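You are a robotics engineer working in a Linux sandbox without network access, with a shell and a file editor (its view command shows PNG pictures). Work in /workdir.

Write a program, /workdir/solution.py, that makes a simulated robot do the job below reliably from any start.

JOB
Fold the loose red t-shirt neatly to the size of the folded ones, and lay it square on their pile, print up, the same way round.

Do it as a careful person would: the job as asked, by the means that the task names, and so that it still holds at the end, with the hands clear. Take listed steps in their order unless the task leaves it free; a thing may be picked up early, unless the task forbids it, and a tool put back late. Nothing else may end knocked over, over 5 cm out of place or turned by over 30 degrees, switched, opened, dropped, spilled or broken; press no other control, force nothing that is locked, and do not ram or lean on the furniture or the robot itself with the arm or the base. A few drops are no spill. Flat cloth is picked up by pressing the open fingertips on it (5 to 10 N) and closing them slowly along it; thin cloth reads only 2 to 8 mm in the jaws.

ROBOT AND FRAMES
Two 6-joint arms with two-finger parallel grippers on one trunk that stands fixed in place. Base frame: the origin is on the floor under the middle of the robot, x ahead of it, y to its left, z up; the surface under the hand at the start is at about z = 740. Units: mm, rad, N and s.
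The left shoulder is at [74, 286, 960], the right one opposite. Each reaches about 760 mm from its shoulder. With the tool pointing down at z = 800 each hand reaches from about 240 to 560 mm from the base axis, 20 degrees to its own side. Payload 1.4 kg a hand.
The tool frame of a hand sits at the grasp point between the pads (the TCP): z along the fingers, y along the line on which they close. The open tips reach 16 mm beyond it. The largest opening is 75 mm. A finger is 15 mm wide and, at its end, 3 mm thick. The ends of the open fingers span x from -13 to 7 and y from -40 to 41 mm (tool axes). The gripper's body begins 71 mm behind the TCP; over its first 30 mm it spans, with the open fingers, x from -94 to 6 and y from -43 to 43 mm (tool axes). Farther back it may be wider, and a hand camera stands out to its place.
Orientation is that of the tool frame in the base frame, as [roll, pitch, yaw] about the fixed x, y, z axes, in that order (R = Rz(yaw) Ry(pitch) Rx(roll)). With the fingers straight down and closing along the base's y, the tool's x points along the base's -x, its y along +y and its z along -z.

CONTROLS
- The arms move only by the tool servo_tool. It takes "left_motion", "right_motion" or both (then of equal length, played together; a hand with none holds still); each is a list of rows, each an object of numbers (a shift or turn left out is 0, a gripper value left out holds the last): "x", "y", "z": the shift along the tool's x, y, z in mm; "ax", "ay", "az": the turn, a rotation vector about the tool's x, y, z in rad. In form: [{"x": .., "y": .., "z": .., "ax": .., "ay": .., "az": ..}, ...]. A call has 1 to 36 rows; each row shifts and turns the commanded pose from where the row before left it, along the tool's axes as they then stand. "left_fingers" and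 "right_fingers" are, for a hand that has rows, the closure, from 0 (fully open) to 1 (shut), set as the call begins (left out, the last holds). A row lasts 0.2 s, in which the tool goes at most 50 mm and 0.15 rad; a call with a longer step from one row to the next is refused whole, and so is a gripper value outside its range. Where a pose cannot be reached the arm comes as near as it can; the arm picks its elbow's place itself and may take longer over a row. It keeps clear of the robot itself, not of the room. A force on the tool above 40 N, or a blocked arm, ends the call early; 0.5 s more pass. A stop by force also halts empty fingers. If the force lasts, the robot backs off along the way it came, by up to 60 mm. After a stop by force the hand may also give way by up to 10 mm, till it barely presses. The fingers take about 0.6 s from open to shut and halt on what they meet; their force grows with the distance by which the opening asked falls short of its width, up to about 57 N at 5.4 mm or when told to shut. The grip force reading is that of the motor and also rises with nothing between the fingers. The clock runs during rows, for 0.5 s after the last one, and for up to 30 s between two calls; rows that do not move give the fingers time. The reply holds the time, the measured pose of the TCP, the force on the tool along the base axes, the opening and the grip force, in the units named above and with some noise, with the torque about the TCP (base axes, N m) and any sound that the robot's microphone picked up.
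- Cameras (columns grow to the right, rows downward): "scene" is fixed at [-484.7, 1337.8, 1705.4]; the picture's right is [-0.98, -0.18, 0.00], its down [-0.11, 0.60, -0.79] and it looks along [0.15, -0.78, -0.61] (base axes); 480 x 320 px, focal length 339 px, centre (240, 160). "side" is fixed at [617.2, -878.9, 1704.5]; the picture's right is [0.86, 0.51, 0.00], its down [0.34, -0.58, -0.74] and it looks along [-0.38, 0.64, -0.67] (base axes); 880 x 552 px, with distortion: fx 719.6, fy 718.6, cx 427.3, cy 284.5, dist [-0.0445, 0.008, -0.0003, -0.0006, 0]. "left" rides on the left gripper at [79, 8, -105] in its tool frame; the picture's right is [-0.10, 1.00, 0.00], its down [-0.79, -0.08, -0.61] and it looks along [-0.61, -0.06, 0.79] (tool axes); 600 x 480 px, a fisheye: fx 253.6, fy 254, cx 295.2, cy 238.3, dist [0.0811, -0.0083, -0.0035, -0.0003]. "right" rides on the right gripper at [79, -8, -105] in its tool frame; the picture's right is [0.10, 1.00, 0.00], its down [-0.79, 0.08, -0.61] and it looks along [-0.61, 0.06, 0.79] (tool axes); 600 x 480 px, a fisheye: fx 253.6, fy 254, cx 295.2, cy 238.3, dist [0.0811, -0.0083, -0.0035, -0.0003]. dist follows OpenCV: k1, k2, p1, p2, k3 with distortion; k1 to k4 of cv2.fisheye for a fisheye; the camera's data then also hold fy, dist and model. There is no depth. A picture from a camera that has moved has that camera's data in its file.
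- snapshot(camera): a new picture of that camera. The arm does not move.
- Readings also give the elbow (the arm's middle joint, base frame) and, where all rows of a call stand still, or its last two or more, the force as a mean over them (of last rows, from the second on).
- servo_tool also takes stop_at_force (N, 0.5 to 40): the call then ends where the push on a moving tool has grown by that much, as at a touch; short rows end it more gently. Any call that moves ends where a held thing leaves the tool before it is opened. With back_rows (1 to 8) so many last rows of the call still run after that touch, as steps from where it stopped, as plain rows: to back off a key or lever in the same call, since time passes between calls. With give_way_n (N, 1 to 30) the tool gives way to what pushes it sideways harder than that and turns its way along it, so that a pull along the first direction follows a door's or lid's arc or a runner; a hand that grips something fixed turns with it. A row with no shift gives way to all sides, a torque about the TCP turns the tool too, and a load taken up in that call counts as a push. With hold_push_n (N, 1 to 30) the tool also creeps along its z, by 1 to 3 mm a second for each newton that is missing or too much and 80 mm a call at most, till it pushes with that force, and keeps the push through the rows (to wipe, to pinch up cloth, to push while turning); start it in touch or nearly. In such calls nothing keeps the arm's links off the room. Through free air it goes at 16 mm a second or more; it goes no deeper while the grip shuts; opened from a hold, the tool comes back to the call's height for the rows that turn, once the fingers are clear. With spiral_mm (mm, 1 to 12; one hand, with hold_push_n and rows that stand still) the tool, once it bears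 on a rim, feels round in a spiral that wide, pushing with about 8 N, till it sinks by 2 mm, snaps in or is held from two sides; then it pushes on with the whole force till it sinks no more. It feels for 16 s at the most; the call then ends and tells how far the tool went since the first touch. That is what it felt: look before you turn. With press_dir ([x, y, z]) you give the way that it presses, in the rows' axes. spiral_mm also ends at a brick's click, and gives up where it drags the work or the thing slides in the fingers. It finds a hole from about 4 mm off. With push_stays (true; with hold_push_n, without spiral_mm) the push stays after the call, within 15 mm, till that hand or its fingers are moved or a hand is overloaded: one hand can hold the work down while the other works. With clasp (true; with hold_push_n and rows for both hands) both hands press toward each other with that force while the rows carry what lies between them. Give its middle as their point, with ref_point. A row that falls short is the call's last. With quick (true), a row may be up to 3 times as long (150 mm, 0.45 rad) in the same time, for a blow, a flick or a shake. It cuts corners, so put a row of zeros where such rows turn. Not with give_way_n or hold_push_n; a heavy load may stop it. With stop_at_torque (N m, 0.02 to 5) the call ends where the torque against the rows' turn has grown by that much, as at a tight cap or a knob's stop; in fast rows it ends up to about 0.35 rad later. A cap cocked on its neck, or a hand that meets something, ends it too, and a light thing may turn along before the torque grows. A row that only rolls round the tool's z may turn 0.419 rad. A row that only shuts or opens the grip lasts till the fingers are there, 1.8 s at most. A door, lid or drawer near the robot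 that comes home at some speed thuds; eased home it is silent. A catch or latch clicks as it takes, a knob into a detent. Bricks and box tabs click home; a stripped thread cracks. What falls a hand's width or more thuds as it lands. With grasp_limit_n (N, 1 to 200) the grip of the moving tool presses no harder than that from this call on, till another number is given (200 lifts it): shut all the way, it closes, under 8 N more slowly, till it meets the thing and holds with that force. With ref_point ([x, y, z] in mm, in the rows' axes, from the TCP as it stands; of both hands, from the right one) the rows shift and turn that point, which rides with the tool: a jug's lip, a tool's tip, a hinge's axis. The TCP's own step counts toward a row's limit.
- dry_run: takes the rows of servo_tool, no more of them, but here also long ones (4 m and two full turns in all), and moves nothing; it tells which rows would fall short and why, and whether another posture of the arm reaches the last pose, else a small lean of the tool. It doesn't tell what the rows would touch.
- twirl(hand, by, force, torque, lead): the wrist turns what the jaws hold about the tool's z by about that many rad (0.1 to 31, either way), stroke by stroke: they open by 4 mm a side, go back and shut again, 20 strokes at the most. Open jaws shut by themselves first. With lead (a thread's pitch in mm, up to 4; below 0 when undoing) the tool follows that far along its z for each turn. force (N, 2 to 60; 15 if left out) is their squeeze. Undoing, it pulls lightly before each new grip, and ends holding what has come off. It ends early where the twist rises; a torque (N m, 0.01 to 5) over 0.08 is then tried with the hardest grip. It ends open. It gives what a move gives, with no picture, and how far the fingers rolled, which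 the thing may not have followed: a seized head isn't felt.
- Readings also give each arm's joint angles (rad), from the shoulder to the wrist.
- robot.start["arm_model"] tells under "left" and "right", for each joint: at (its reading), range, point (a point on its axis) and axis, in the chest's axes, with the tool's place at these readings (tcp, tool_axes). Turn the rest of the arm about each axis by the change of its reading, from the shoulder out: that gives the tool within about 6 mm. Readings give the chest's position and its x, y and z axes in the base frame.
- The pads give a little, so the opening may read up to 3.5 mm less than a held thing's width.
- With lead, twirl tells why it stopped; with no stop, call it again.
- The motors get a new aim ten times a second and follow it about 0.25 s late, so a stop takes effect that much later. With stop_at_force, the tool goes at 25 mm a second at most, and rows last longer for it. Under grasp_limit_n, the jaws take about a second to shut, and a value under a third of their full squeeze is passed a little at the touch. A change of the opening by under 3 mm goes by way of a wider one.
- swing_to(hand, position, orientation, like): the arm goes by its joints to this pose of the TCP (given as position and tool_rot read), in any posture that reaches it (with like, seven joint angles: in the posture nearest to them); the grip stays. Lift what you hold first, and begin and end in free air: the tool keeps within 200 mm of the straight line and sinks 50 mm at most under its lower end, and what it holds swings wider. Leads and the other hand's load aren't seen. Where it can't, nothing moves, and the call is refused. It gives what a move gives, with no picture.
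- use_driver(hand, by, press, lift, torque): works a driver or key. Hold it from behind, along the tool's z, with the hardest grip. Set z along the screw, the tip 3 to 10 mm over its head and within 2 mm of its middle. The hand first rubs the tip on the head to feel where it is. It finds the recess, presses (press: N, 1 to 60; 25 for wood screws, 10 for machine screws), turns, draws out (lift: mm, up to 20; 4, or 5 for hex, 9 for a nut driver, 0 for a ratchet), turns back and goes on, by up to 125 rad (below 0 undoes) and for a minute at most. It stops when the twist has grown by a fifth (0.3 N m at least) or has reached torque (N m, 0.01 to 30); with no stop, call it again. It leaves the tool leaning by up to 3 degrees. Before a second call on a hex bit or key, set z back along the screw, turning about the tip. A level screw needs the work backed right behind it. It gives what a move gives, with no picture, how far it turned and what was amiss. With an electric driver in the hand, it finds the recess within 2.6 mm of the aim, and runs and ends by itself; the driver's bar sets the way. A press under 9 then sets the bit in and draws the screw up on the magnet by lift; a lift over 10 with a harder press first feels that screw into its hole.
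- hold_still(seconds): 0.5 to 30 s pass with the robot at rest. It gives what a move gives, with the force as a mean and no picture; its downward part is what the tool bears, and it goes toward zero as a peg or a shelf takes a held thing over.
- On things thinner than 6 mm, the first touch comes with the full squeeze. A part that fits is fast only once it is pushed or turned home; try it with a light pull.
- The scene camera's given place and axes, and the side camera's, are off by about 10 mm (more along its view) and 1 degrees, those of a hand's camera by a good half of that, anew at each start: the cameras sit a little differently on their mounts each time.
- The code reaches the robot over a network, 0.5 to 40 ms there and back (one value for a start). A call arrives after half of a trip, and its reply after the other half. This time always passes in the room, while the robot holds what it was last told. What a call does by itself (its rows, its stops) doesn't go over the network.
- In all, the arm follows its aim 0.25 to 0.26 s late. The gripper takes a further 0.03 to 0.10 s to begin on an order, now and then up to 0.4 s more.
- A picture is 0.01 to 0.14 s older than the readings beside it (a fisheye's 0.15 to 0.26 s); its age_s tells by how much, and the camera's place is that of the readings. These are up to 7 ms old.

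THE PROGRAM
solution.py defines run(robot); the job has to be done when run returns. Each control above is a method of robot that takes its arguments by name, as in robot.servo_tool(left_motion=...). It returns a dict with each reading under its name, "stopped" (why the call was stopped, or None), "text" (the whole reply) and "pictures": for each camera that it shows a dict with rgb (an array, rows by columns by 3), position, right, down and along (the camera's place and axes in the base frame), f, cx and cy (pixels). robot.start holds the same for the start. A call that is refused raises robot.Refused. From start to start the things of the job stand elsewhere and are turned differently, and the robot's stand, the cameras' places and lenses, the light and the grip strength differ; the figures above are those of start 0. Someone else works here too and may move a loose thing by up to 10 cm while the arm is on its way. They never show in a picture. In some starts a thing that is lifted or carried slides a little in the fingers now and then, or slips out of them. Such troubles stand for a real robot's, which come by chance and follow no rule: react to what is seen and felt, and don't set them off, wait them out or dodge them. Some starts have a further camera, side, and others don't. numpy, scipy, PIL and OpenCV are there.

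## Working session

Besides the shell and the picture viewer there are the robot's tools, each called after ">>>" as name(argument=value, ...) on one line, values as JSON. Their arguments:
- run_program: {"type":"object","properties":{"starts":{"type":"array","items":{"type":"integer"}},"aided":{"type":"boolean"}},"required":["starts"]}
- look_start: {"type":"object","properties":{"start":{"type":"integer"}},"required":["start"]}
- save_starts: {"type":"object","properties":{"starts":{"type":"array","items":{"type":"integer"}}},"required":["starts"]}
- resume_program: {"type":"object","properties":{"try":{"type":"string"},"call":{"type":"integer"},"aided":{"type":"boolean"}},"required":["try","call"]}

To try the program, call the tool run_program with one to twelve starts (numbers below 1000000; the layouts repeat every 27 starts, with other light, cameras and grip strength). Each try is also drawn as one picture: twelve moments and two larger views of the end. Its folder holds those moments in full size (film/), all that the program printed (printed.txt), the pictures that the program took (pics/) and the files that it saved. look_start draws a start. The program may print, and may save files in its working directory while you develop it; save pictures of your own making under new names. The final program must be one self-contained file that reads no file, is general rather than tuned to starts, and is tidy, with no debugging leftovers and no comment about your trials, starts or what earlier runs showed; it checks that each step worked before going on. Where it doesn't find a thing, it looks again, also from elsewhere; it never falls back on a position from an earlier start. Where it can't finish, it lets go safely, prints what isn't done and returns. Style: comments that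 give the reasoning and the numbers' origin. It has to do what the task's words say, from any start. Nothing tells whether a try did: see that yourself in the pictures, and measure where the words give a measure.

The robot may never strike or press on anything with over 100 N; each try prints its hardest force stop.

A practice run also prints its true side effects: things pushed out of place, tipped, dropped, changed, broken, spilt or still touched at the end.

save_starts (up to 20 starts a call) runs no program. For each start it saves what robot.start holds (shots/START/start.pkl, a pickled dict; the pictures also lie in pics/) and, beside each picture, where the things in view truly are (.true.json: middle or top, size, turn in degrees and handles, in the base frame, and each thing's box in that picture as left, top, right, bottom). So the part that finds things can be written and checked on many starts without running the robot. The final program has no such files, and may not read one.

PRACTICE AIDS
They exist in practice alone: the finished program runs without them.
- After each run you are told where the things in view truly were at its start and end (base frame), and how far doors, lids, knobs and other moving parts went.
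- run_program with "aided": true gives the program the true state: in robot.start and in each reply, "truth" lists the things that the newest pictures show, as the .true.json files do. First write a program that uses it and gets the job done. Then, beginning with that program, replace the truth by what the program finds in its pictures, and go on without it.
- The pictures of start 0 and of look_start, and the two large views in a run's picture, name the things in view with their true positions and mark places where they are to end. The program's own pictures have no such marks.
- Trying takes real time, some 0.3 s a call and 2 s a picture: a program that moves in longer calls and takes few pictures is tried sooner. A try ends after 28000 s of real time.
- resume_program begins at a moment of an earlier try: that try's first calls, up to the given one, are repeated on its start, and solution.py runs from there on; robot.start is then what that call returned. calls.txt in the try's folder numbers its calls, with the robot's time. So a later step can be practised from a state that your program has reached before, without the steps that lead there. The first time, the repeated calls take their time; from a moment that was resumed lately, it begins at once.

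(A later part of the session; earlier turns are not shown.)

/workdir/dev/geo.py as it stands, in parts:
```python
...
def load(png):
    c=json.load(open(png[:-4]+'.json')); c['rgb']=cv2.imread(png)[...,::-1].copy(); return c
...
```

View /workdir/view/a.png

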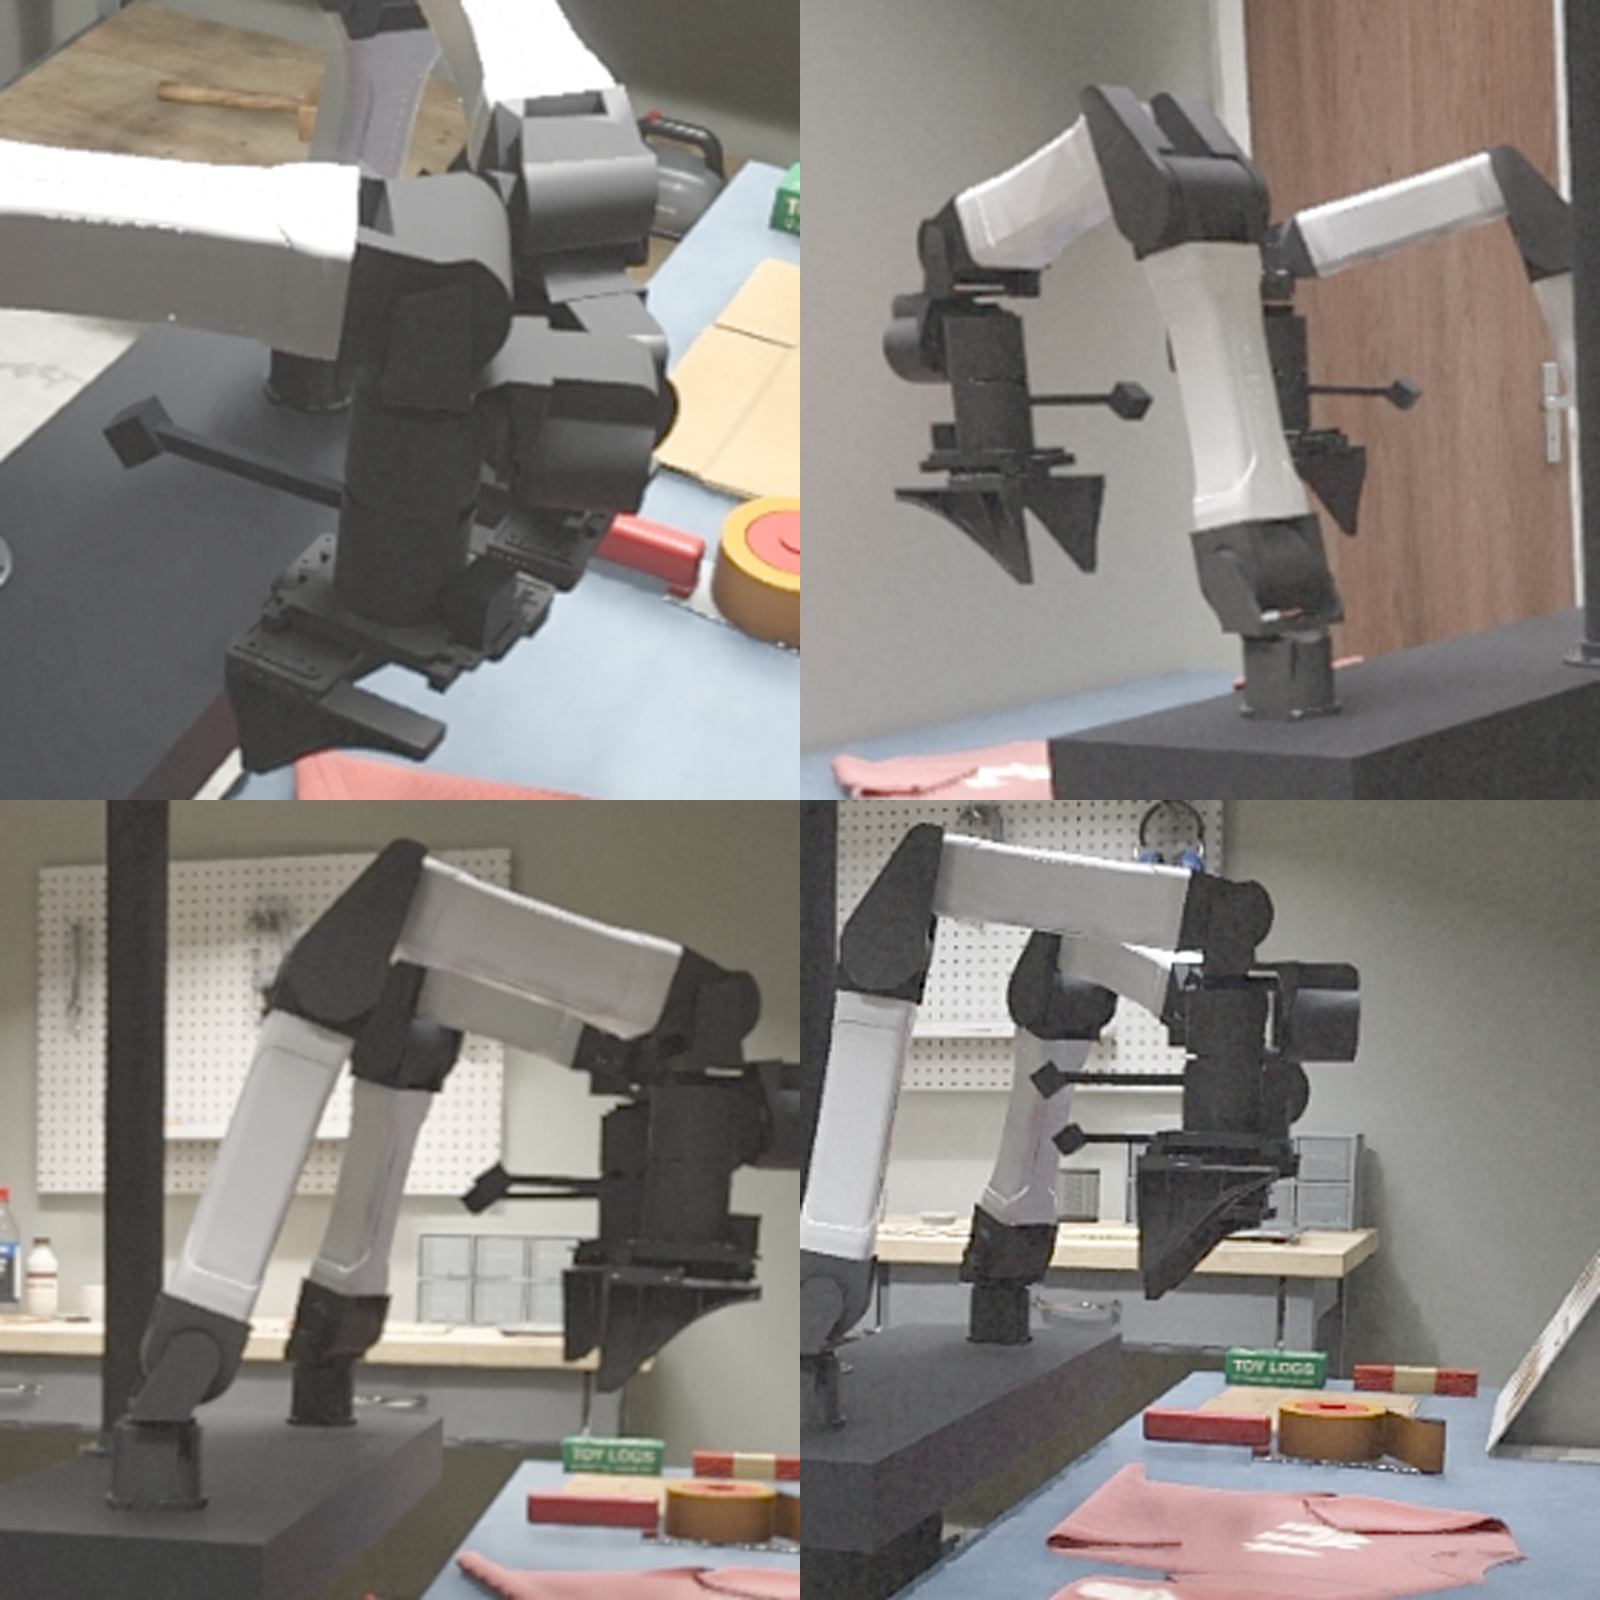

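```bash
cd /workdir; cat > dev/lib0.py <<'EOF'
import numpy as np, cv2, pickle, time
from scipy.spatial.transform import Rotation as Rot
HANDS=('left','right')
def rv(v): return Rot.from_rotvec(v).as_matrix()
def logR(R): return Rot.from_matrix(R).as_rotvec()
DOWN=np.diag([-1.,1,-1])
def orient(yaw=0,tilt=0):
    """fingers down, camera side toward -x turned by yaw (deg); tilt leans the tips away from the camera side"""
    return rv([0,0,np.radians(yaw)])@rv([0,-np.radians(tilt),0])@DOWN
class Arm:
    def __init__(s,m,chest):
        k=[0,1,3,4,5,6]; s.k=k
        s.at=np.array(m['at'])[k]; s.ax=np.array(m['axis'])[k]; s.ax/=np.linalg.norm(s.ax,axis=1)[:,None]
        s.pt=np.array(m['point'])[k]+chest; s.rng=np.array(m['range'])[k]
        s.tcp=np.array(m['tcp'])+chest; s.R=np.array(m['tool_axes']).T
    def fk(s,q):
        R=np.eye(3); t=np.zeros(3); A=[];P=[]
        for i in range(6):
            A.append(R@s.ax[i]); P.append(R@s.pt[i]+t)
            Ri=cv2.Rodrigues(s.ax[i]*(q[i]-s.at[i]))[0]
            t=t+R@(s.pt[i]-Ri@s.pt[i]); R=R@Ri
        return R@s.tcp+t,R@s.R,np.array(A),np.array(P)
    def ik(s,p,R,q=None,n=40):
        q=(s.at if q is None else q).copy()
        for _ in range(n):
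            pp,RR,A,P=s.fk(q)
            e=np.r_[p-pp,200*cv2.Rodrigues(R@RR.T)[0].ravel()]
            if np.linalg.norm(e)<0.05: break
            J=np.vstack([np.cross(A,pp-P).T,200*A.T])
            d=np.linalg.solve(J.T@J+25*np.eye(6),J.T@e)
            d*=min(1,0.4/np.abs(d).max())
            q=np.clip(q+d,s.rng[:,0]+0.02,s.rng[:,1]-0.02)
        return q,np.linalg.norm(e)
class Bot:
    def __init__(s,robot):
        s.r=robot; s.last=dict(robot.start); s.log=[]
        st=robot.start
        s.cmd={h:s.pose(h) for h in HANDS}
        s.keep(st)
    def keep(s,o,tag=''):
        s.last.update(o); s.log.append((tag,{k:v for k,v in o.items() if k!='pictures'},{h:(s.cmd[h][0].copy(),s.cmd[h][1].copy()) for h in HANDS}))
    def pose(s,h):
        return np.array(s.last[h+'_position'],float),Rot.from_euler('xyz',s.last[h+'_tool_rot']).as_matrix()
    def show(s,tag,hs=HANDS):
        for h in hs:
            p,R=s.pose(h)
            print(f"{tag:14s} t={s.last['clock']:.1f} {h:5s} p={p.round(1)} off={(p-s.cmd[h][0]).round(1)} rot={np.degrees(logR(R@s.cmd[h][1].T)).round(1)} F={s.last[h+'_force']} gap={s.last[h+'_finger_gap']} gf={s.last[h+'_finger_force']} stop={s.last.get('stopped')}")
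    def play(s,paths,fingers={},tag='',**kw):
        n=max(len(v) for v in paths.values())
        for a in range(0,n,36):
            args=dict(kw)
            for h,path in paths.items():
                rows=[]; p,R=s.cmd[h]
                for i in range(a,min(n,a+36)):
                    p2,R2=path[min(i,len(path)-1)]
                    rows.append(dict(zip(('x','y','z','ax','ay','az'),map(float,np.r_[R.T@(p2-p),logR(R.T@R2)]))))
                    p,R=p2,R2
                s.cmd[h]=(np.array(p,float),R); args[h+'_motion']=rows
                if h in fingers: args[h+'_fingers']=float(fingers[h])
            o=s.r.servo_tool(**args); s.keep(o,tag)
            if o['stopped']: break
        s.show(tag,list(paths))
        return o
    def move(s,tag='',step=35,fingers={},n=1,**kw):
        goals={h:kw.pop(h) for h in HANDS if h in kw}
        goals={h:(np.array(g[0],float),s.cmd[h][1] if g[1] is None else g[1]) for h,g in goals.items()}
        for h,(p,R) in goals.items():
            n=max(n,int(np.ceil(np.linalg.norm(p-s.cmd[h][0])/step)),int(np.ceil(np.linalg.norm(logR(s.cmd[h][1].T@R))/0.13)))
        paths={}
        for h,(p,R) in goals.items():
            p0,R0=s.cmd[h]; w=logR(R0.T@R)
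            paths[h]=[(p0+(p-p0)*t,R0@rv(w*t)) for t in np.arange(1,n+1)/n]
        return s.play(paths,fingers,tag,**kw)
    def snap(s,c,tag=''):
        o=s.r.snapshot(camera=c); s.keep(o,'snap '+c+' '+tag); return o['pictures'][c]
    def dump(s): pickle.dump(s.log,open('log.pkl','wb'))
EOF
cat > dev/e1.py <<'EOF'
def run(robot):
    b=Bot(robot); t0=time.time()
    try:
        o=b.move('look',left=([300,250,1150],orient(-20,25)),right=([300,-150,1150],orient(10,25)))
        print(o['text']); print(o.keys(), o['pictures'].keys())
        b.move('still',left=b.cmd['left'],right=b.cmd['right'],n=2)
        b.move('still',left=b.cmd['left'],right=b.cmd['right'],n=2)
        o=robot.snapshot(camera='left'); print(o['text'], o.keys()); b.snap('right')
        print(time.time()-t0)
        b.move('hover',left=([410,65,800],orient(-45,0)),right=([375,-105,800],orient(30,0)),fingers=dict(left=0.3,right=0.3))
        b.snap('left'); b.snap('right')
        b.move('down',left=([410,65,765],None),right=([375,-105,765],None))
        o=b.move('press',left=b.cmd['left'],right=b.cmd['right'],n=8,hold_push_n=7); print(o['text'])
        b.snap('left'); b.snap('right')
        o=b.move('close',left=b.cmd['left'],right=b.cmd['right'],n=8,hold_push_n=7,fingers=dict(left=1,right=1)); print(o['text'])
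        b.snap('left'); b.snap('right')
        for h in HANDS: b.cmd[h]=b.pose(h)
        b.move('lift',left=(b.cmd['left'][0]+[0,0,50],None),right=(b.cmd['right'][0]+[0,0,50],None),step=15)
        b.snap('left'); b.snap('right'); b.snap('side')
        print(time.time()-t0)
    finally: b.dump()
EOF
cat dev/lib0.py dev/e1.py > solution.py; python3 -c "
import sys,pickle; sys.path.insert(0,'dev')
from lib0 import *
s=pickle.load(open('shots/0/start.pkl','rb'))
A={h:Arm(s['arm_model'][h],np.array(s['chest position'])) for h in HANDS}
print(A['left'].ik(np.array([300,250,1150.]),orient(-20,25)))
print(A['right'].ik(np.array([300,-150,1150.]),orient(10,25)))
print(A['left'].ik(np.array([410,65,760.]),orient(-45,0)))
print(A['right'].ik(np.array([375,-105,760.]),orient(30,0)))
"
```

```text
(array([ 0.18505033, -0.10244165,  1.20086353,  1.51589   ,  1.50166273,
       -0.14885443]), np.float64(30.31160753421668))
(array([0.6028232 , 0.05823644, 1.0358703 , 1.51589   , 1.74723937,
       0.39236821]), np.float64(41.107621941019694))
(array([ 0.60936772,  0.96833505,  1.29089683,  0.88228196,  1.57067731,
       -0.17599734]), np.float64(0.025285243622711666))
(array([0.55076012, 0.79318416, 1.63017525, 0.71818702, 1.57078655,
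       0.02723541]), np.float64(0.00010109828534360104))
```

>>> run_program(starts=[0], aided=true)

```text
start 0: the program ran to its end; ended at 17 s after 19 calls; force stops 0; side effects: child tee is still touched; picture: runs/003_start0/film.png
truly, at the start (base frame, mm): red t-shirt middle [416.0, -30.0, 744.0], its own corners (two of the hem, then the upper outer ends) [[177.0, 99.0, 756.0], [415.0, -131.0, 749.0], [579.0, -242.0, 743.0], [469.0, 28.0, 748.0]], the middle of its top edge [601.0, 24.0, 742.0], 82% lying open; red tape gun middle [355.0, 385.0, 769.0], turned 0.0 degrees; folded red t-shirt middle [400.0, -462.0, 771.0], turned -73.0 degrees; folded red t-shirt middle [409.0, -451.0, 750.0], turned -75.0 degrees
truly, at the end (base frame, mm): red t-shirt middle [408.0, -28.0, 746.0], its own corners (two of the hem, then the upper outer ends) [[172.0, 105.0, 756.0], [412.0, -122.0, 749.0], [574.0, -237.0, 743.0], [454.0, 22.0, 749.0]], the middle of its top edge [587.0, 29.0, 742.0], 75% lying open; folded red t-shirt middle [409.0, -451.0, 750.0], turned -75.0 degrees; folded red t-shirt middle [400.0, -462.0, 771.0], turned -73.0 degrees; red tape gun middle [355.0, 385.0, 769.0], turned 0.0 degrees
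-101.3  -32.1   23.2] rot=[  0.5   8.4 -13.2] F=[-0.3, -0.8, 0.7] gap=53.1 gf=0.0 stop=None
clock: 8.8
left_position: [311.2, 25.9, 761.1]
left_tool_rot: [-3.066, -0.103, 2.716]
left_force: [1.7, -0.7, 9.5]
left_mean force: [0.39, 0.33, 9.14]
left_wrist_torque: [0.24, -0.15, -0.03]
left_finger_gap: 51.8
left_finger_force: 0.2
left_joint angles: [0.747, 0.852, 0.0, 1.539, 0.824, 1.468, 0.319]
left_elbow: [221.1, 150.9, 1134.1]
right_position: [273.7, -137.1, 788.2]
right_tool_rot: [3.075, -0.131, -2.845]
right_force: [-0.3, -0.8, 0.7]
right_mean force: [0.09, -0.13, 1.03]
right_wrist_torque: [-0.03, 0.0, 0.01]
right_finger_gap: 53.1
right_finger_force: 0.0
right_joint angles: [0.55, 0.511, 0.0, 2.037, 0.702, 1.473, 0.253]
right_elbow: [187.0, -222.1, 1189.9]
left joints allow a turn about the tool's z of: [0.0, -1.745]
right joints allow a turn about the tool's z of: [1.745, 0.0]
chest position: [-0.2, -0.0, 960.1]
chest axes: [[1.0, 0.0, 0.0001], [0.0, 1.0, 0.0], [-0.0001, 0.0, 1.0]]
close          t=15.8 left  p=[311.1  27.3 760.5] off=[-98.9 -37.7  -4.5] rot=[-0.1  7.5 21. ] F=[0.9, 0.9, 8.7] gap=3.5 gf=11.3 stop=None
close          t=15.8 right p=[ 269.3 -135.9  756.6] off=[-105.7  -30.9   -8.4] rot=[  0.3   8.7 -12.6] F=[1.2, -0.7, 7.7] gap=0.0 gf=41.9 stop=None
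clock: 15.8
left_position: [311.1, 27.3, 760.5]
left_tool_rot: [-3.066, -0.106, 2.719]
left_force: [0.9, 0.9, 8.7]
left_mean force: [0.71, 1.53, 7.74]
left_wrist_torque: [0.0, -0.06, 0.01]
left_finger_gap: 3.5
left_finger_force: 11.3
left_joint angles: [0.742, 0.853, 0.0, 1.539, 0.826, 1.466, 0.319]
left_elbow: [221.0, 152.0, 1132.9]
right_position: [269.3, -135.9, 756.6]
right_tool_rot: [3.075, -0.136, -2.834]
right_force: [1.2, -0.7, 7.7]
right_mean force: [1.36, -0.72, 8.18]
right_wrist_torque: [-0.05, -0.09, -0.01]
right_finger_gap: 0.0
right_finger_force: 41.9
right_joint angles: [0.562, 0.597, 0.0, 2.066, 0.593, 1.473, 0.255]
right_elbow: [202.0, -210.2, 1178.1]
left joints allow a turn about the tool's z of: [0.0, -1.745]
right joints allow a turn about the tool's z of: [1.745, 0.0]
chest position: [-0.2, -0.0, 960.1]
chest axes: [[1.0, 0.0, 0.0001], [0.0, 1.0, 0.0], [-0.0001, 0.0, 1.0]]
lift           t=17.1 left  p=[305.7  29.2 784.2] off=[ -5.4   1.9 -26.3] rot=[ 0.7  0.8 -0.6] F=[-0.1, 0.4, -1.2] gap=3.5 gf=10.6 stop=None
lift           t=17.1 right p=[ 261.4 -140.6  791. ] off=[ -7.9  -4.7 -15.6] rot=[-1.   1.5  0. ] F=[-0.5, -1.3, -1.1] gap=0.0 gf=42.1 stop=None
126.55912065505981
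```

```bash
cd /workdir; ls -R | grep -v '^000' | head -80
```

```text
.:
dev
pics
runs
shots
solution.py
start0
view

./dev:
e1.py
geo.py
lib0.py

./pics:

./runs:
003_start0

./runs/003_start0:
calls.txt
film
film.png
log.pkl
pics
printed.txt
solution.py

./runs/003_start0/film:
00_0s.png
01_0s.png
02_5s.png
03_5s.png
04_5s.png
05_5s.png
06_16s.png
07_16s.png
08_16s.png
09_16s.png
10_17s.png
11_17s.png

./runs/003_start0/pics:
004_left.json
004_left.png
005_right.json
005_right.png
008_left.json
008_left.png
009_right.json
009_right.png
012_left.json
012_left.png
013_right.json
013_right.png
016_left.json
016_left.png
017_right.json
017_right.png
019_left.json
019_left.png
020_right.json
020_right.png
021_side.json
021_side.png

./shots:
0
1
10
11
12
13
14
15
16
17
18
19
2
```

```bash
cd /workdir; cat runs/003_start0/calls.txt; grep -v -E '^(left_|right_|chest|clock|left joints|right joints)' runs/003_start0/printed.txt; head -30 runs/003_start0/printed.txt
```

```text
1 1.1 s servo_tool
2 2.0 s servo_tool
3 3.0 s servo_tool
4 3.0 s snapshot
5 3.0 s snapshot
6 5.3 s servo_tool
7 5.3 s snapshot
8 5.3 s snapshot
9 6.6 s servo_tool
10 8.8 s servo_tool
11 8.8 s snapshot
12 8.8 s snapshot
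13 15.8 s servo_tool
14 15.8 s snapshot
15 15.8 s snapshot
16 17.1 s servo_tool
17 17.1 s snapshot
18 17.1 s snapshot
19 17.1 s snapshot
look           t=1.1 left  p=[ 277.2  126.1 1021.9] off=[ -22.8 -123.9 -128.1] rot=[ 2.7 16.8 12.1] F=[-0.9, 0.4, -1.9] gap=74.9 gf=0.0 stop=None
look           t=1.1 right p=[ 292.7 -161.9 1057.6] off=[ -7.3 -11.9 -92.4] rot=[-0.9 17.9 -7. ] F=[0.1, -0.5, -0.3] gap=74.9 gf=0.1 stop=None
right hand out of reach, approached as far as the arm can: row 3 (row 3: joint 4 at its end (1 is at the shoulder); short by 10.0 mm and 0.017 rad)
dict_keys(['stopped', 'text', 'clock', 'left_position', 'left_tool_rot', 'left_force', 'left_wrist_torque', 'left_finger_gap', 'left_finger_force', 'left_joint angles', 'left_elbow', 'right_position', 'right_tool_rot', 'right_force', 'right_wrist_torque', 'right_finger_gap', 'right_finger_force', 'right_joint angles', 'right_elbow', 'right hand out of reach, approached as far as the arm can', "left joints allow a turn about the tool's z of", "right joints allow a turn about the tool's z of", 'chest position', 'chest axes', 'truth', 'pictures']) dict_keys([])
still          t=2.0 left  p=[ 277.4  126.4 1022. ] off=[ -22.6 -123.6 -128. ] rot=[ 2.7 16.8 12.1] F=[-0.5, 0.1, -0.7] gap=74.9 gf=0.0 stop=None
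still          t=2.0 right p=[ 292.8 -161.9 1057.7] off=[ -7.2 -11.9 -92.3] rot=[-0.9 17.9 -7. ] F=[0.1, -0.2, 0.0] gap=74.9 gf=0.1 stop=None
still          t=3.0 left  p=[ 277.5  126.4 1022.1] off=[ -22.5 -123.6 -127.9] rot=[ 2.7 16.8 12.1] F=[-1.5, -0.1, 0.4] gap=74.9 gf=0.0 stop=None
still          t=3.0 right p=[ 292.8 -161.8 1057.7] off=[ -7.2 -11.8 -92.3] rot=[-0.9 17.9 -7. ] F=[-0.8, -0.3, -0.5] gap=74.9 gf=0.1 stop=None
taken dict_keys(['stopped', 'text', 'taken', 'truth', 'pictures'])
6.55875039100647
hover          t=5.3 left  p=[309.6  30.5 777.2] off=[-100.4  -34.5  -22.8] rot=[ 0.3  7.6 21. ] F=[-0.9, 1.6, 0.3] gap=53.1 gf=0.1 stop=None
hover          t=5.3 right p=[ 278.  -137.4  818.6] off=[-97.  -32.4  18.6] rot=[  0.5   8.4 -13.5] F=[0.6, 0.0, 0.9] gap=53.1 gf=0.1 stop=None
down           t=6.6 left  p=[311.   25.8 760.9] off=[-99.  -39.2  -4.1] rot=[-0.1  7.3 20.7] F=[0.5, 0.1, 8.8] gap=52.2 gf=0.1 stop=None
down           t=6.6 right p=[ 275.7 -137.8  811.9] off=[-99.3 -32.8  46.9] rot=[  0.3   8.6 -13.4] F=[0.2, -0.8, 0.5] gap=53.1 gf=0.0 stop=None
press          t=8.8 left  p=[311.2  25.9 761.1] off=[-98.8 -39.1  -3.9] rot=[-0.2  7.4 20.8] F=[1.7, -0.7, 9.5] gap=51.8 gf=0.2 stop=None
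press          t=8.8 right p=[ 273.7 -137.1  788.2] off=[-101.3  -32.1   23.2] rot=[  0.5   8.4 -13.2] F=[-0.3, -0.8, 0.7] gap=53.1 gf=0.0 stop=None
close          t=15.8 left  p=[311.1  27.3 760.5] off=[-98.9 -37.7  -4.5] rot=[-0.1  7.5 21. ] F=[0.9, 0.9, 8.7] gap=3.5 gf=11.3 stop=None
close          t=15.8 right p=[ 269.3 -135.9  756.6] off=[-105.7  -30.9   -8.4] rot=[  0.3   8.7 -12.6] F=[1.2, -0.7, 7.7] gap=0.0 gf=41.9 stop=None
lift           t=17.1 left  p=[305.7  29.2 784.2] off=[ -5.4   1.9 -26.3] rot=[ 0.7  0.8 -0.6] F=[-0.1, 0.4, -1.2] gap=3.5 gf=10.6 stop=None
lift           t=17.1 right p=[ 261.4 -140.6  791. ] off=[ -7.9  -4.7 -15.6] rot=[-1.   1.5  0. ] F=[-0.5, -1.3, -1.1] gap=0.0 gf=42.1 stop=None
126.55912065505981
look           t=1.1 left  p=[ 277.2  126.1 1021.9] off=[ -22.8 -123.9 -128.1] rot=[ 2.7 16.8 12.1] F=[-0.9, 0.4, -1.9] gap=74.9 gf=0.0 stop=None
look           t=1.1 right p=[ 292.7 -161.9 1057.6] off=[ -7.3 -11.9 -92.4] rot=[-0.9 17.9 -7. ] F=[0.1, -0.5, -0.3] gap=74.9 gf=0.1 stop=None
clock: 1.1
left_position: [277.2, 126.1, 1021.9]
left_tool_rot: [-3.117, 0.141, 3.012]
left_force: [-0.9, 0.4, -1.9]
left_wrist_torque: [-0.02, -0.02, 0.05]
left_finger_gap: 74.9
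left_finger_force: 0.0
left_joint angles: [0.628, 0.056, 0.0, 1.587, 1.363, 1.616, 0.494]
left_elbow: [88.1, 279.1, 1223.8]
right_position: [292.7, -161.9, 1057.6]
right_tool_rot: [3.123, 0.125, -3.096]
right_force: [0.1, -0.5, -0.3]
right_wrist_torque: [0.0, 0.01, -0.02]
right_finger_gap: 74.9
right_finger_force: 0.1
right_joint angles: [0.489, 0.079, 0.0, 1.417, 1.524, 1.607, 0.44]
right_elbow: [95.9, -281.1, 1223.0]
right hand out of reach, approached as far as the arm can: row 3 (row 3: joint 4 at its end (1 is at the shoulder); short by 10.0 mm and 0.017 rad)
left joints allow a turn about the tool's z of: [2.618, -1.571]
right joints allow a turn about the tool's z of: [1.571, -2.618]
chest position: [-0.1, -0.0, 960.1]
chest axes: [[1.0, 0.0, 0.0], [0.0, 1.0, 0.0], [0.0, 0.0, 1.0]]
dict_keys(['stopped', 'text', 'clock', 'left_position', 'left_tool_rot', 'left_force', 'left_wrist_torque', 'left_finger_gap', 'left_finger_force', 'left_joint angles', 'left_elbow', 'right_position', 'right_tool_rot', 'right_force', 'right_wrist_torque', 'right_finger_gap', 'right_finger_force', 'right_joint angles', 'right_elbow', 'right hand out of reach, approached as far as the arm can', "left joints allow a turn about the tool's z of", "right joints allow a turn about the tool's z of", 'chest position', 'chest axes', 'truth', 'pictures']) dict_keys([])
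still          t=2.0 left  p=[ 277.4  126.4 1022. ] off=[ -22.6 -123.6 -128. ] rot=[ 2.7 16.8 12.1] F=[-0.5, 0.1, -0.7] gap=74.9 gf=0.0 stop=None
still          t=2.0 right p=[ 292.8 -161.9 1057.7] off=[ -7.2 -11.9 -92.3] rot=[-0.9 17.9 -7. ] F=[0.1, -0.2, 0.0] gap=74.9 gf=0.1 stop=None
still          t=3.0 left  p=[ 277.5  126.4 1022.1] off=[ -22.5 -123.6 -127.9] rot=[ 2.7 16.8 12.1] F=[-1.5, -0.1, 0.4] gap=74.9 gf=0.0 stop=None
still          t=3.0 right p=[ 292.8 -161.8 1057.7] off=[ -7.2 -11.8 -92.3] rot=[-0.9 17.9 -7. ] F=[-0.8, -0.3, -0.5] gap=74.9 gf=0.1 stop=None
taken dict_keys(['stopped', 'text', 'taken', 'truth', 'pictures'])
```

View /workdir/runs/003_start0/film.png

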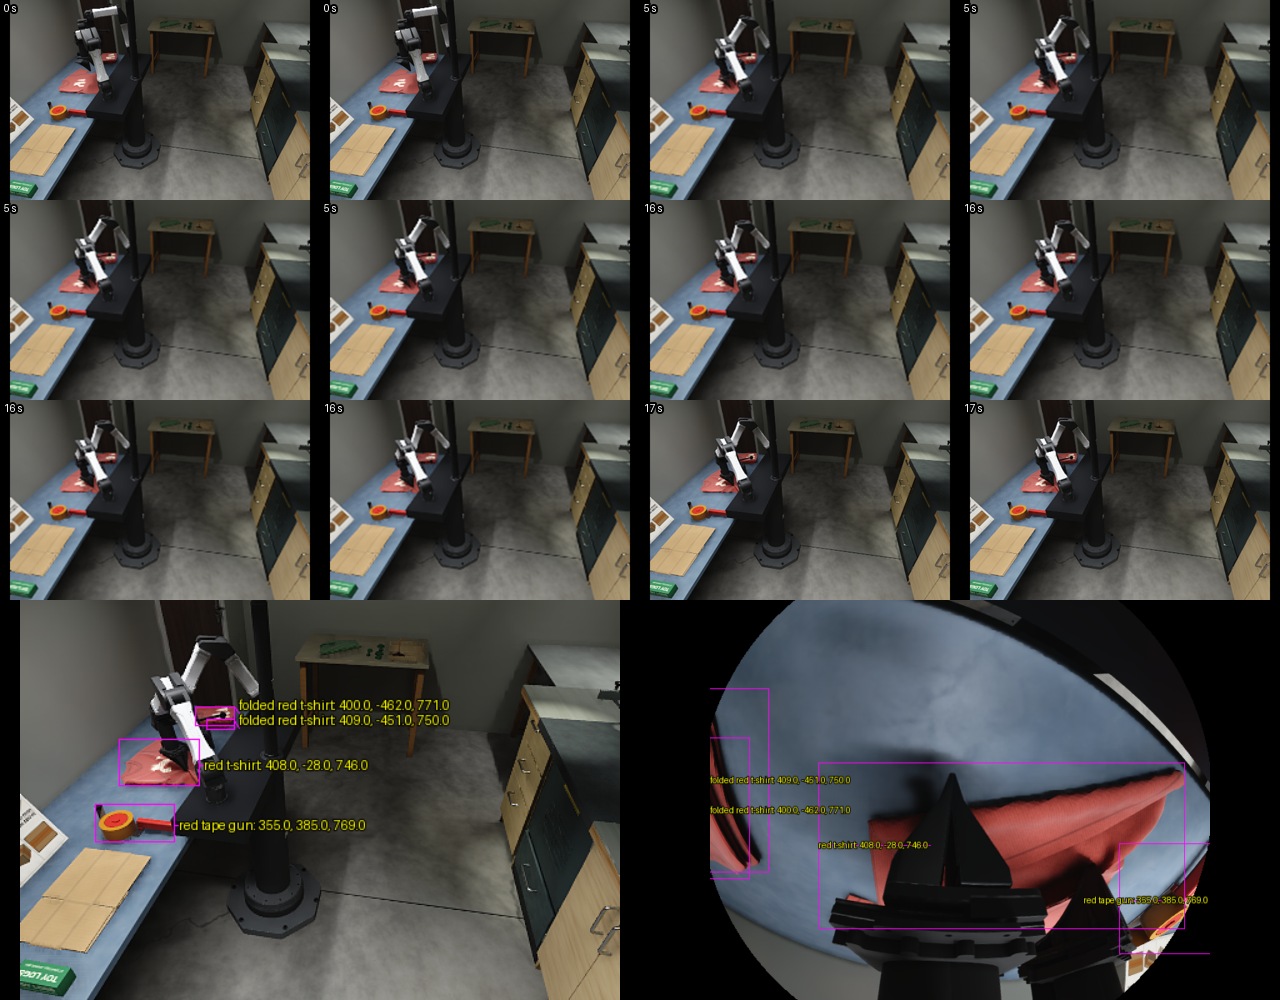

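```bash
cd /workdir; cat > dev/sheet.py <<'EOF'
import sys,glob,cv2,numpy as np,os
# sheet.py out cols scale files...
out,cols,sc=sys.argv[1],int(sys.argv[2]),float(sys.argv[3]); fs=sys.argv[4:]
W,H=int(600*sc),int(480*sc); ims=[]
for f in fs:
    im=cv2.imread(f); k=min(W/im.shape[1],H/im.shape[0]); im=cv2.resize(im,None,fx=k,fy=k,interpolation=cv2.INTER_AREA if k<1 else cv2.INTER_CUBIC)
    c=np.zeros((H,W,3),np.uint8); c[:im.shape[0],:im.shape[1]]=im[:H,:W]
    cv2.putText(c,os.path.basename(f)[:-4],(4,14),0,0.5,(0,255,255),1); ims.append(c)
while len(ims)%cols: ims.append(ims[0]*0)
cv2.imwrite(out,np.vstack([np.hstack(ims[i:i+cols]) for i in range(0,len(ims),cols)]))
EOF
cd runs/003_start0/pics; python3 /workdir/dev/sheet.py /workdir/view/a.png 3 1 004_left.png 005_right.png 012_left.png 016_left.png 019_left.png 021_side.png; cd ..; python3 -c "
import pickle
L=pickle.load(open('log.pkl','rb'))
for t,o,c in L[-4:]: print(t,o.get('truth'),o['text'][:200])
"
```

```text
lift [{'name': 'red t-shirt', 'centre': [408.0, -28.0, 746.0], 'corners': [[172.0, 105.0, 755.0], [334.0, -200.0, 751.0], [574.0, -237.0, 743.0], [528.0, 136.0, 745.0]], 'top_z': 779.0, 'own_corners': [[172.0, 105.0, 755.0], [412.0, -122.0, 749.0], [574.0, -237.0, 743.0], [454.0, 22.0, 749.0]], 'lies_open': 0.75, 'neck': [587.0, 29.0, 742.0]}, {'name': 'folded red t-shirt', 'centre': [409.0, -451.0, 750.0], 'size': [189.0, 229.0, 21.0], 'yaw': -75.0, 'tilt': 0, 'foot_top_z': [738.0, 762.0]}, {'name': 'folded red t-shirt', 'centre': [400.0, -462.0, 771.0], 'size': [189.0, 229.0, 21.0], 'yaw': -73.0, 'tilt': 0, 'foot_top_z': [761.0, 782.0]}, {'name': 'red tape gun', 'centre': [355.0, 385.0, 769.0], 'size': [307.0, 125.0, 58.0], 'yaw': 0.0, 'tilt': 0, 'foot_top_z': [740.0, 798.0], 'handles': [[262.0, 368.0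, 769.0]]}] clock: 17.1
left_position: [305.7, 29.2, 784.2]
left_tool_rot: [-3.072, -0.124, 2.71]
left_force: [-0.1, 0.4, -1.2]
left_wrist_torque: [0.0, -0.04, 0.01]
left_finger_gap: 3.5
left_finger_force: 10.6
l
snap left  [{'name': 'red t-shirt', 'centre': [408.0, -28.0, 746.0], 'corners': [[172.0, 105.0, 755.0], [334.0, -200.0, 751.0], [574.0, -237.0, 743.0], [528.0, 136.0, 745.0]], 'top_z': 779.0, 'own_corners': [[172.0, 105.0, 755.0], [412.0, -122.0, 749.0], [574.0, -237.0, 743.0], [454.0, 22.0, 749.0]], 'lies_open': 0.75, 'neck': [587.0, 29.0, 742.0]}, {'name': 'folded red t-shirt', 'centre': [409.0, -451.0, 750.0], 'size': [189.0, 229.0, 21.0], 'yaw': -75.0, 'tilt': 0, 'foot_top_z': [738.0, 762.0]}, {'name': 'folded red t-shirt', 'centre': [400.0, -462.0, 771.0], 'size': [189.0, 229.0, 21.0], 'yaw': -73.0, 'tilt': 0, 'foot_top_z': [761.0, 782.0]}, {'name': 'red tape gun', 'centre': [355.0, 385.0, 769.0], 'size': [307.0, 125.0, 58.0], 'yaw': 0.0, 'tilt': 0, 'foot_top_z': [740.0, 798.0], 'handles': [[262.0, 368.0, 769.0]]}] taken
snap right  [{'name': 'red t-shirt', 'centre': [408.0, -28.0, 746.0], 'corners': [[172.0, 105.0, 756.0], [334.0, -200.0, 751.0], [574.0, -237.0, 743.0], [528.0, 136.0, 745.0]], 'top_z': 779.0, 'own_corners': [[172.0, 105.0, 756.0], [412.0, -122.0, 749.0], [574.0, -237.0, 743.0], [454.0, 22.0, 749.0]], 'lies_open': 0.75, 'neck': [587.0, 29.0, 742.0]}, {'name': 'folded red t-shirt', 'centre': [409.0, -451.0, 750.0], 'size': [189.0, 229.0, 21.0], 'yaw': -75.0, 'tilt': 0, 'foot_top_z': [738.0, 762.0]}, {'name': 'folded red t-shirt', 'centre': [400.0, -462.0, 771.0], 'size': [189.0, 229.0, 21.0], 'yaw': -73.0, 'tilt': 0, 'foot_top_z': [761.0, 782.0]}, {'name': 'red tape gun', 'centre': [355.0, 385.0, 769.0], 'size': [307.0, 125.0, 58.0], 'yaw':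 0.0, 'tilt': 0, 'foot_top_z': [740.0, 798.0], 'handles': [[262.0, 368.0, 769.0]]}] taken
snap side  [{'name': 'red t-shirt', 'centre': [408.0, -28.0, 746.0], 'corners': [[172.0, 105.0, 756.0], [334.0, -201.0, 751.0], [574.0, -237.0, 743.0], [528.0, 136.0, 746.0]], 'top_z': 779.0, 'own_corners': [[172.0, 105.0, 756.0], [412.0, -122.0, 749.0], [574.0, -237.0, 743.0], [454.0, 22.0, 749.0]], 'lies_open': 0.75, 'neck': [587.0, 29.0, 742.0]}, {'name': 'folded red t-shirt', 'centre': [409.0, -451.0, 750.0], 'size': [189.0, 229.0, 21.0], 'yaw': -75.0, 'tilt': 0, 'foot_top_z': [738.0, 762.0]}, {'name': 'folded red t-shirt', 'centre': [400.0, -462.0, 771.0], 'size': [189.0, 229.0, 21.0], 'yaw': -73.0, 'tilt': 0, 'foot_top_z': [761.0, 782.0]}, {'name': 'red tape gun', 'centre': [355.0, 385.0, 769.0], 'size': [307.0, 125.0, 58.0], 'yaw': 0.0, 'tilt': 0, 'foot_top_z': [740.0, 798.0], 'handles': [[262.0, 368.0, 769.0]]}] taken
```

View /workdir/view/a.png

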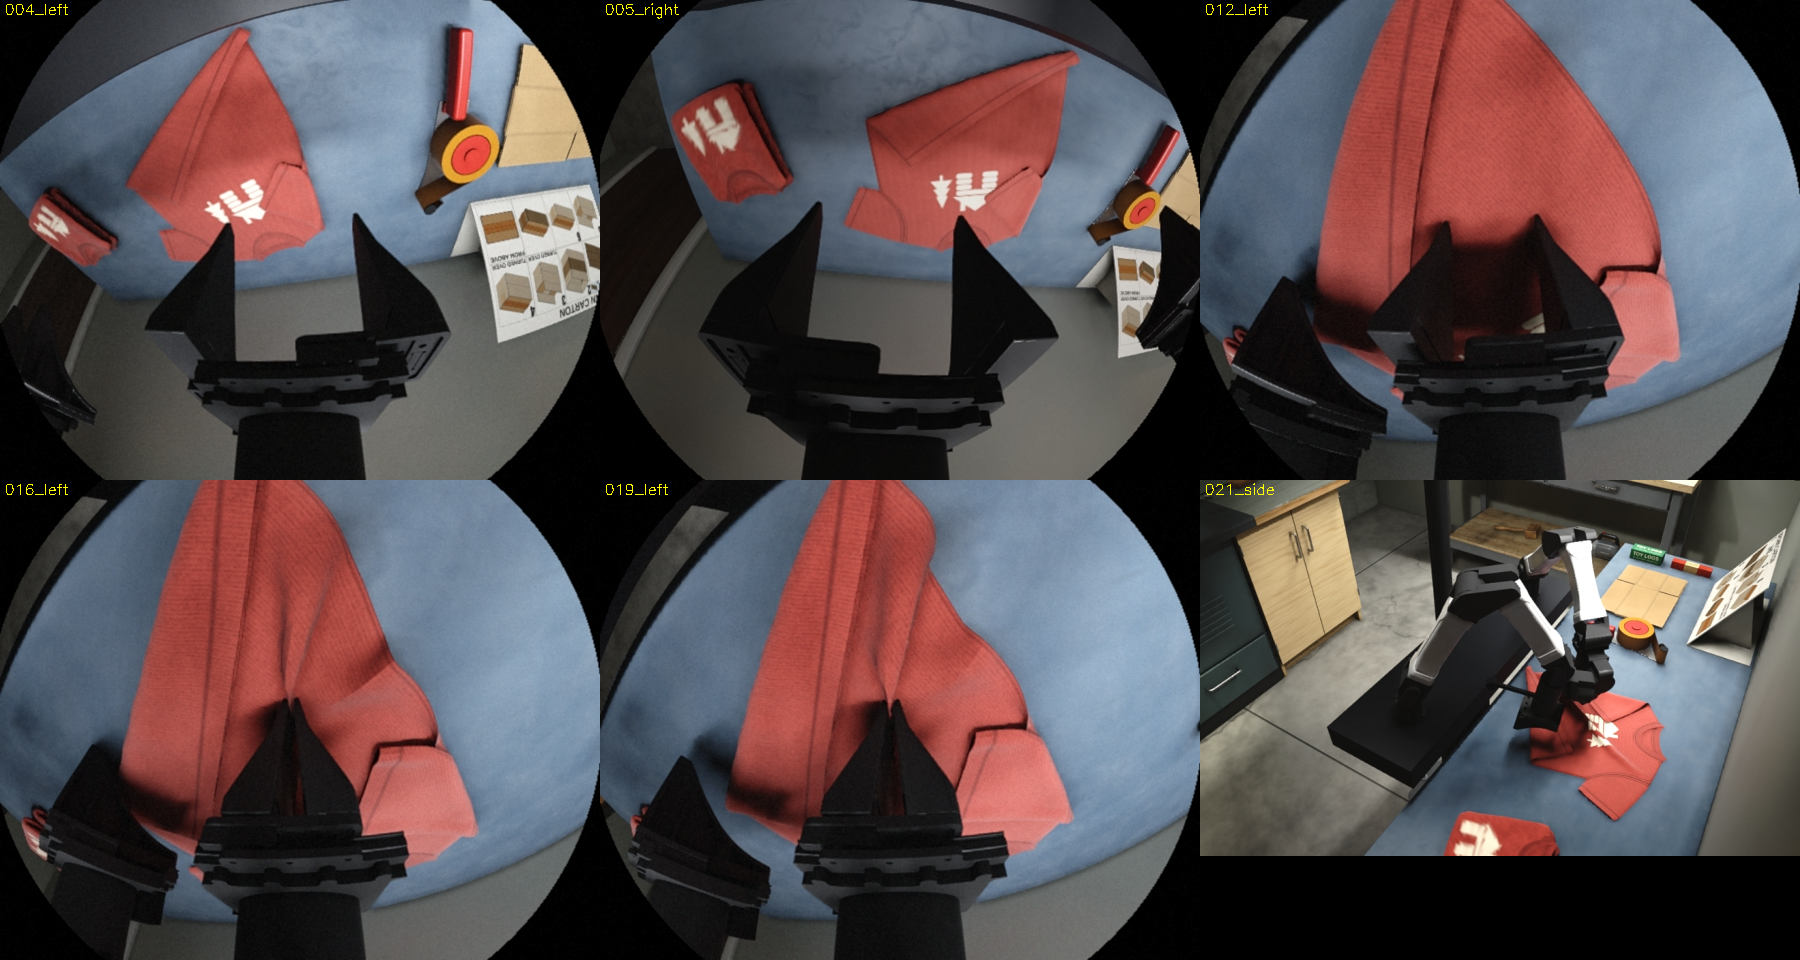

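```bash
cd /workdir; python3 -c "
import sys,pickle; sys.path.insert(0,'dev')
from lib0 import *
s=pickle.load(open('shots/0/start.pkl','rb'))
A=Arm(s['arm_model']['left'],np.array(s['chest position']))
for z in (755,800,900,1000,1100,1150,1200,1250):
  out=[]
  for tilt in (-30,-15,0,10,20,30,40,50,60,75):
    ok=[r for r in range(60,820,10) if A.ik(np.array([60.+r,300,z]),orient(0,tilt))[1]<1]
    out.append(f'{tilt}:{ok[0]}-{ok[-1]}' if ok else f'{tilt}:-')
  print(z,' '.join(out))
print('yaw -90')
for z in (755,800,900,1000):
    ok=[r for r in range(60,820,10) if A.ik(np.array([60.+r,300,z]),orient(-90,0))[1]<1]; print(z,ok[0],ok[-1])
"

```

```text
755 -30:60-350 -15:60-420 0:60-490 10:100-530 20:150-570 30:190-610 40:230-650 50:270-690 60:330-720 75:470-740
800 -30:60-340 -15:60-410 0:60-480 10:60-520 20:100-570 30:160-610 40:220-650 50:270-690 60:300-720 75:430-750
900 -30:60-260 -15:60-360 0:60-450 10:60-500 20:60-540 30:60-590 40:90-630 50:140-670 60:180-710 75:320-750
1000 -30:- -15:- 0:100-340 10:80-430 20:70-490 30:60-540 40:60-590 50:90-640 60:120-680 75:200-730
1100 -30:- -15:- 0:- 10:- 20:200-350 30:130-450 40:90-520 50:70-570 60:90-620 75:120-690
1150 -30:- -15:- 0:- 10:- 20:- 30:230-360 40:140-460 50:100-520 60:110-580 75:120-660
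1200 -30:- -15:- 0:- 10:- 20:- 30:- 40:240-360 50:140-460 60:130-530 75:110-620
1250 -30:- -15:- 0:- 10:- 20:- 30:- 40:- 50:250-350 60:130-460 75:90-570
yaw -90
755 100 530
800 60 520
900 60 490
1000 140 380
```

```bash
cd /workdir; cat > dev/e2.py <<'EOF'
def unit(v): v=np.asarray(v,float); return v/np.linalg.norm(v)
def truth(b,name='red t-shirt'):
    return [t for t in b.last['truth'] if t['name']==name][0]
def run(robot):
    b=Bot(robot); t0=time.time()
    A={h:Arm(robot.start['arm_model'][h],np.array(robot.start['chest position'])) for h in HANDS}
    T=truth(b)
    def best(h,p,yaw,t=0):
        while t<70 and A[h].ik(np.array(p,float)+[0,0,0],orient(yaw,t-3))[1]>1: t+=3
        return (np.array(p,float),orient(yaw,t))
    def fix(tag,**g):
        b.move(tag,**{h:(b.cmd[h][0]+np.array(g[h])-b.pose(h)[0],None) for h in g})
    try:
        for x,y,z,yaw,tilt in [(330,200,1010,-20,8),(330,300,1100,-40,30),(420,130,980,-10,10),(300,150,900,-70,0),(550,200,880,-10,25),(400,120,850,-30,0),(350,250,900,30,10),(330,200,1010,-20,8)]:
            b.move('look',left=([x,y,z],orient(yaw,tilt)),right=([x,-y,z],orient(-yaw,tilt)),fingers=dict(left=0.3,right=0.3))
            b.move('still',left=b.cmd['left'],right=b.cmd['right'])
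            b.snap('left'); b.snap('right')
        print('real',time.time()-t0, t0)
        oc=np.array(T['own_corners']); neck=np.array(T['neck'])
        a=np.degrees(np.arctan2(*(neck-oc[0])[1::-1]))+27
        ex=np.array([np.cos(np.radians(a)),np.sin(np.radians(a)),0]); ey=np.cross([0,0,1],ex)
        PL=oc[0]+10*ex-22*ey; PR=oc[1]-28*ex+12*ey
        PL[2]=PR[2]=795
        gl=best('left',PL,a-78); gr=best('right',PR,a-15)
        b.move('hover',left=gl,right=gr,fingers=dict(left=0.45,right=0.45))
        fix('fix',left=PL,right=PR)
        b.snap('left'); b.snap('right')
        b.move('down',**{h:(b.cmd[h][0]+[0,0,-42],None) for h in HANDS},step=14)
        b.snap('left'); b.snap('right')
        b.move('close',left=b.cmd['left'],right=b.cmd['right'],n=2,fingers=dict(left=1,right=1))
        b.snap('left'); b.snap('right')
        print('real',time.time()-t0)
        b.move('lift',**{h:(b.cmd[h][0]+[0,0,80],None) for h in HANDS},step=25)
        b.snap('left'); b.snap('right'); b.snap('side')
        print('real',time.time()-t0)
        b.move('up1',left=([290,160,930],orient(-45,15)),right=([290,-160,930],orient(20,15)),step=40)
        b.snap('side')
        b.move('up2',left=([290,160,1190],orient(-30,50)),right=([290,-160,1190],orient(20,50)),step=40)
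        b.snap('side'); b.snap('scene')
        print('real',time.time()-t0)
        b.move('lay',left=([610,160,790],orient(-15,30)),right=([610,-160,790],orient(15,30)),step=40)
        b.snap('side')
        b.move('open',left=([620,160,770],None),right=([620,-160,770],None),fingers=dict(left=0.5,right=0.5),n=2)
        b.move('away',left=([620,160,850],orient(-15,35)),right=([620,-160,850],orient(15,35)))
        b.move('look',left=([380,250,1010],orient(-20,12)),right=([380,-250,1010],orient(20,12)),step=48)
        b.snap('left'); b.snap('right'); b.snap('side')
        print('real',time.time()-t0)
    finally: b.dump()
EOF
cat dev/lib0.py dev/e2.py > solution.py; python3 -c "
import sys,pickle; sys.path.insert(0,'dev')
from lib0 import *
s=pickle.load(open('shots/0/start.pkl','rb'))
A=Arm(s['arm_model']['left'],np.array(s['chest position']))
for x,y,z,yaw,tilt in [(330,200,1010,-20,8),(330,300,1100,-40,30),(420,130,980,-10,10),(300,150,900,-70,0),(550,200,880,-10,25),(400,120,850,-30,0),(350,250,900,30,10),(330,200,1010,-20,8),(290,160,930,-45,15),(290,160,1190,-30,50),(290,160,1190,-20,50),(290,160,1060,-20,32),(450,160,990,-22,40),(610,160,790,-15,30),(620,160,850,-15,35),(380,250,1010,-20,12)]:
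    q,e=A.ik(np.array([x,y,z],float),orient(yaw,tilt)); print(q.round(2),round(e,1))
"
```

```text
[0.35 0.11 1.58 1.32 1.57 0.01] 0.0
[-0.12 -0.13  1.48  1.42  1.2  -0.75] 0.0
[0.43 0.51 1.16 1.3  1.61 0.25] 0.0
[ 0.64  0.22  1.9   1.02  1.57 -0.58] 0.0
[0.2  0.7  1.29 0.71 1.58 0.03] 0.0
[ 0.49  0.69  1.42  1.03  1.57 -0.03] 0.0
[0.14 0.13 1.99 0.88 1.68 0.66] 0.0
[0.35 0.11 1.58 1.32 1.57 0.01] 0.0
[ 0.55 -0.06  2.07  0.88  1.51 -0.23] 0.0
[ 0.56 -0.36  1.42  1.2   1.6   0.02] 0.0
[ 0.66 -0.34  1.41  1.22  1.81  0.2 ] 0.0
[ 0.59 -0.3   1.81  1.09  1.7   0.21] 0.0
[ 0.34  0.08  1.81  0.55  1.54 -0.04] 0.0
[ 0.25  1.02  1.1   0.5   1.56 -0.01] 0.0
[ 0.24  0.91  1.1   0.52  1.56 -0.02] 0.0
[ 0.16  0.18  1.49  1.26  1.53 -0.19] 0.0
```

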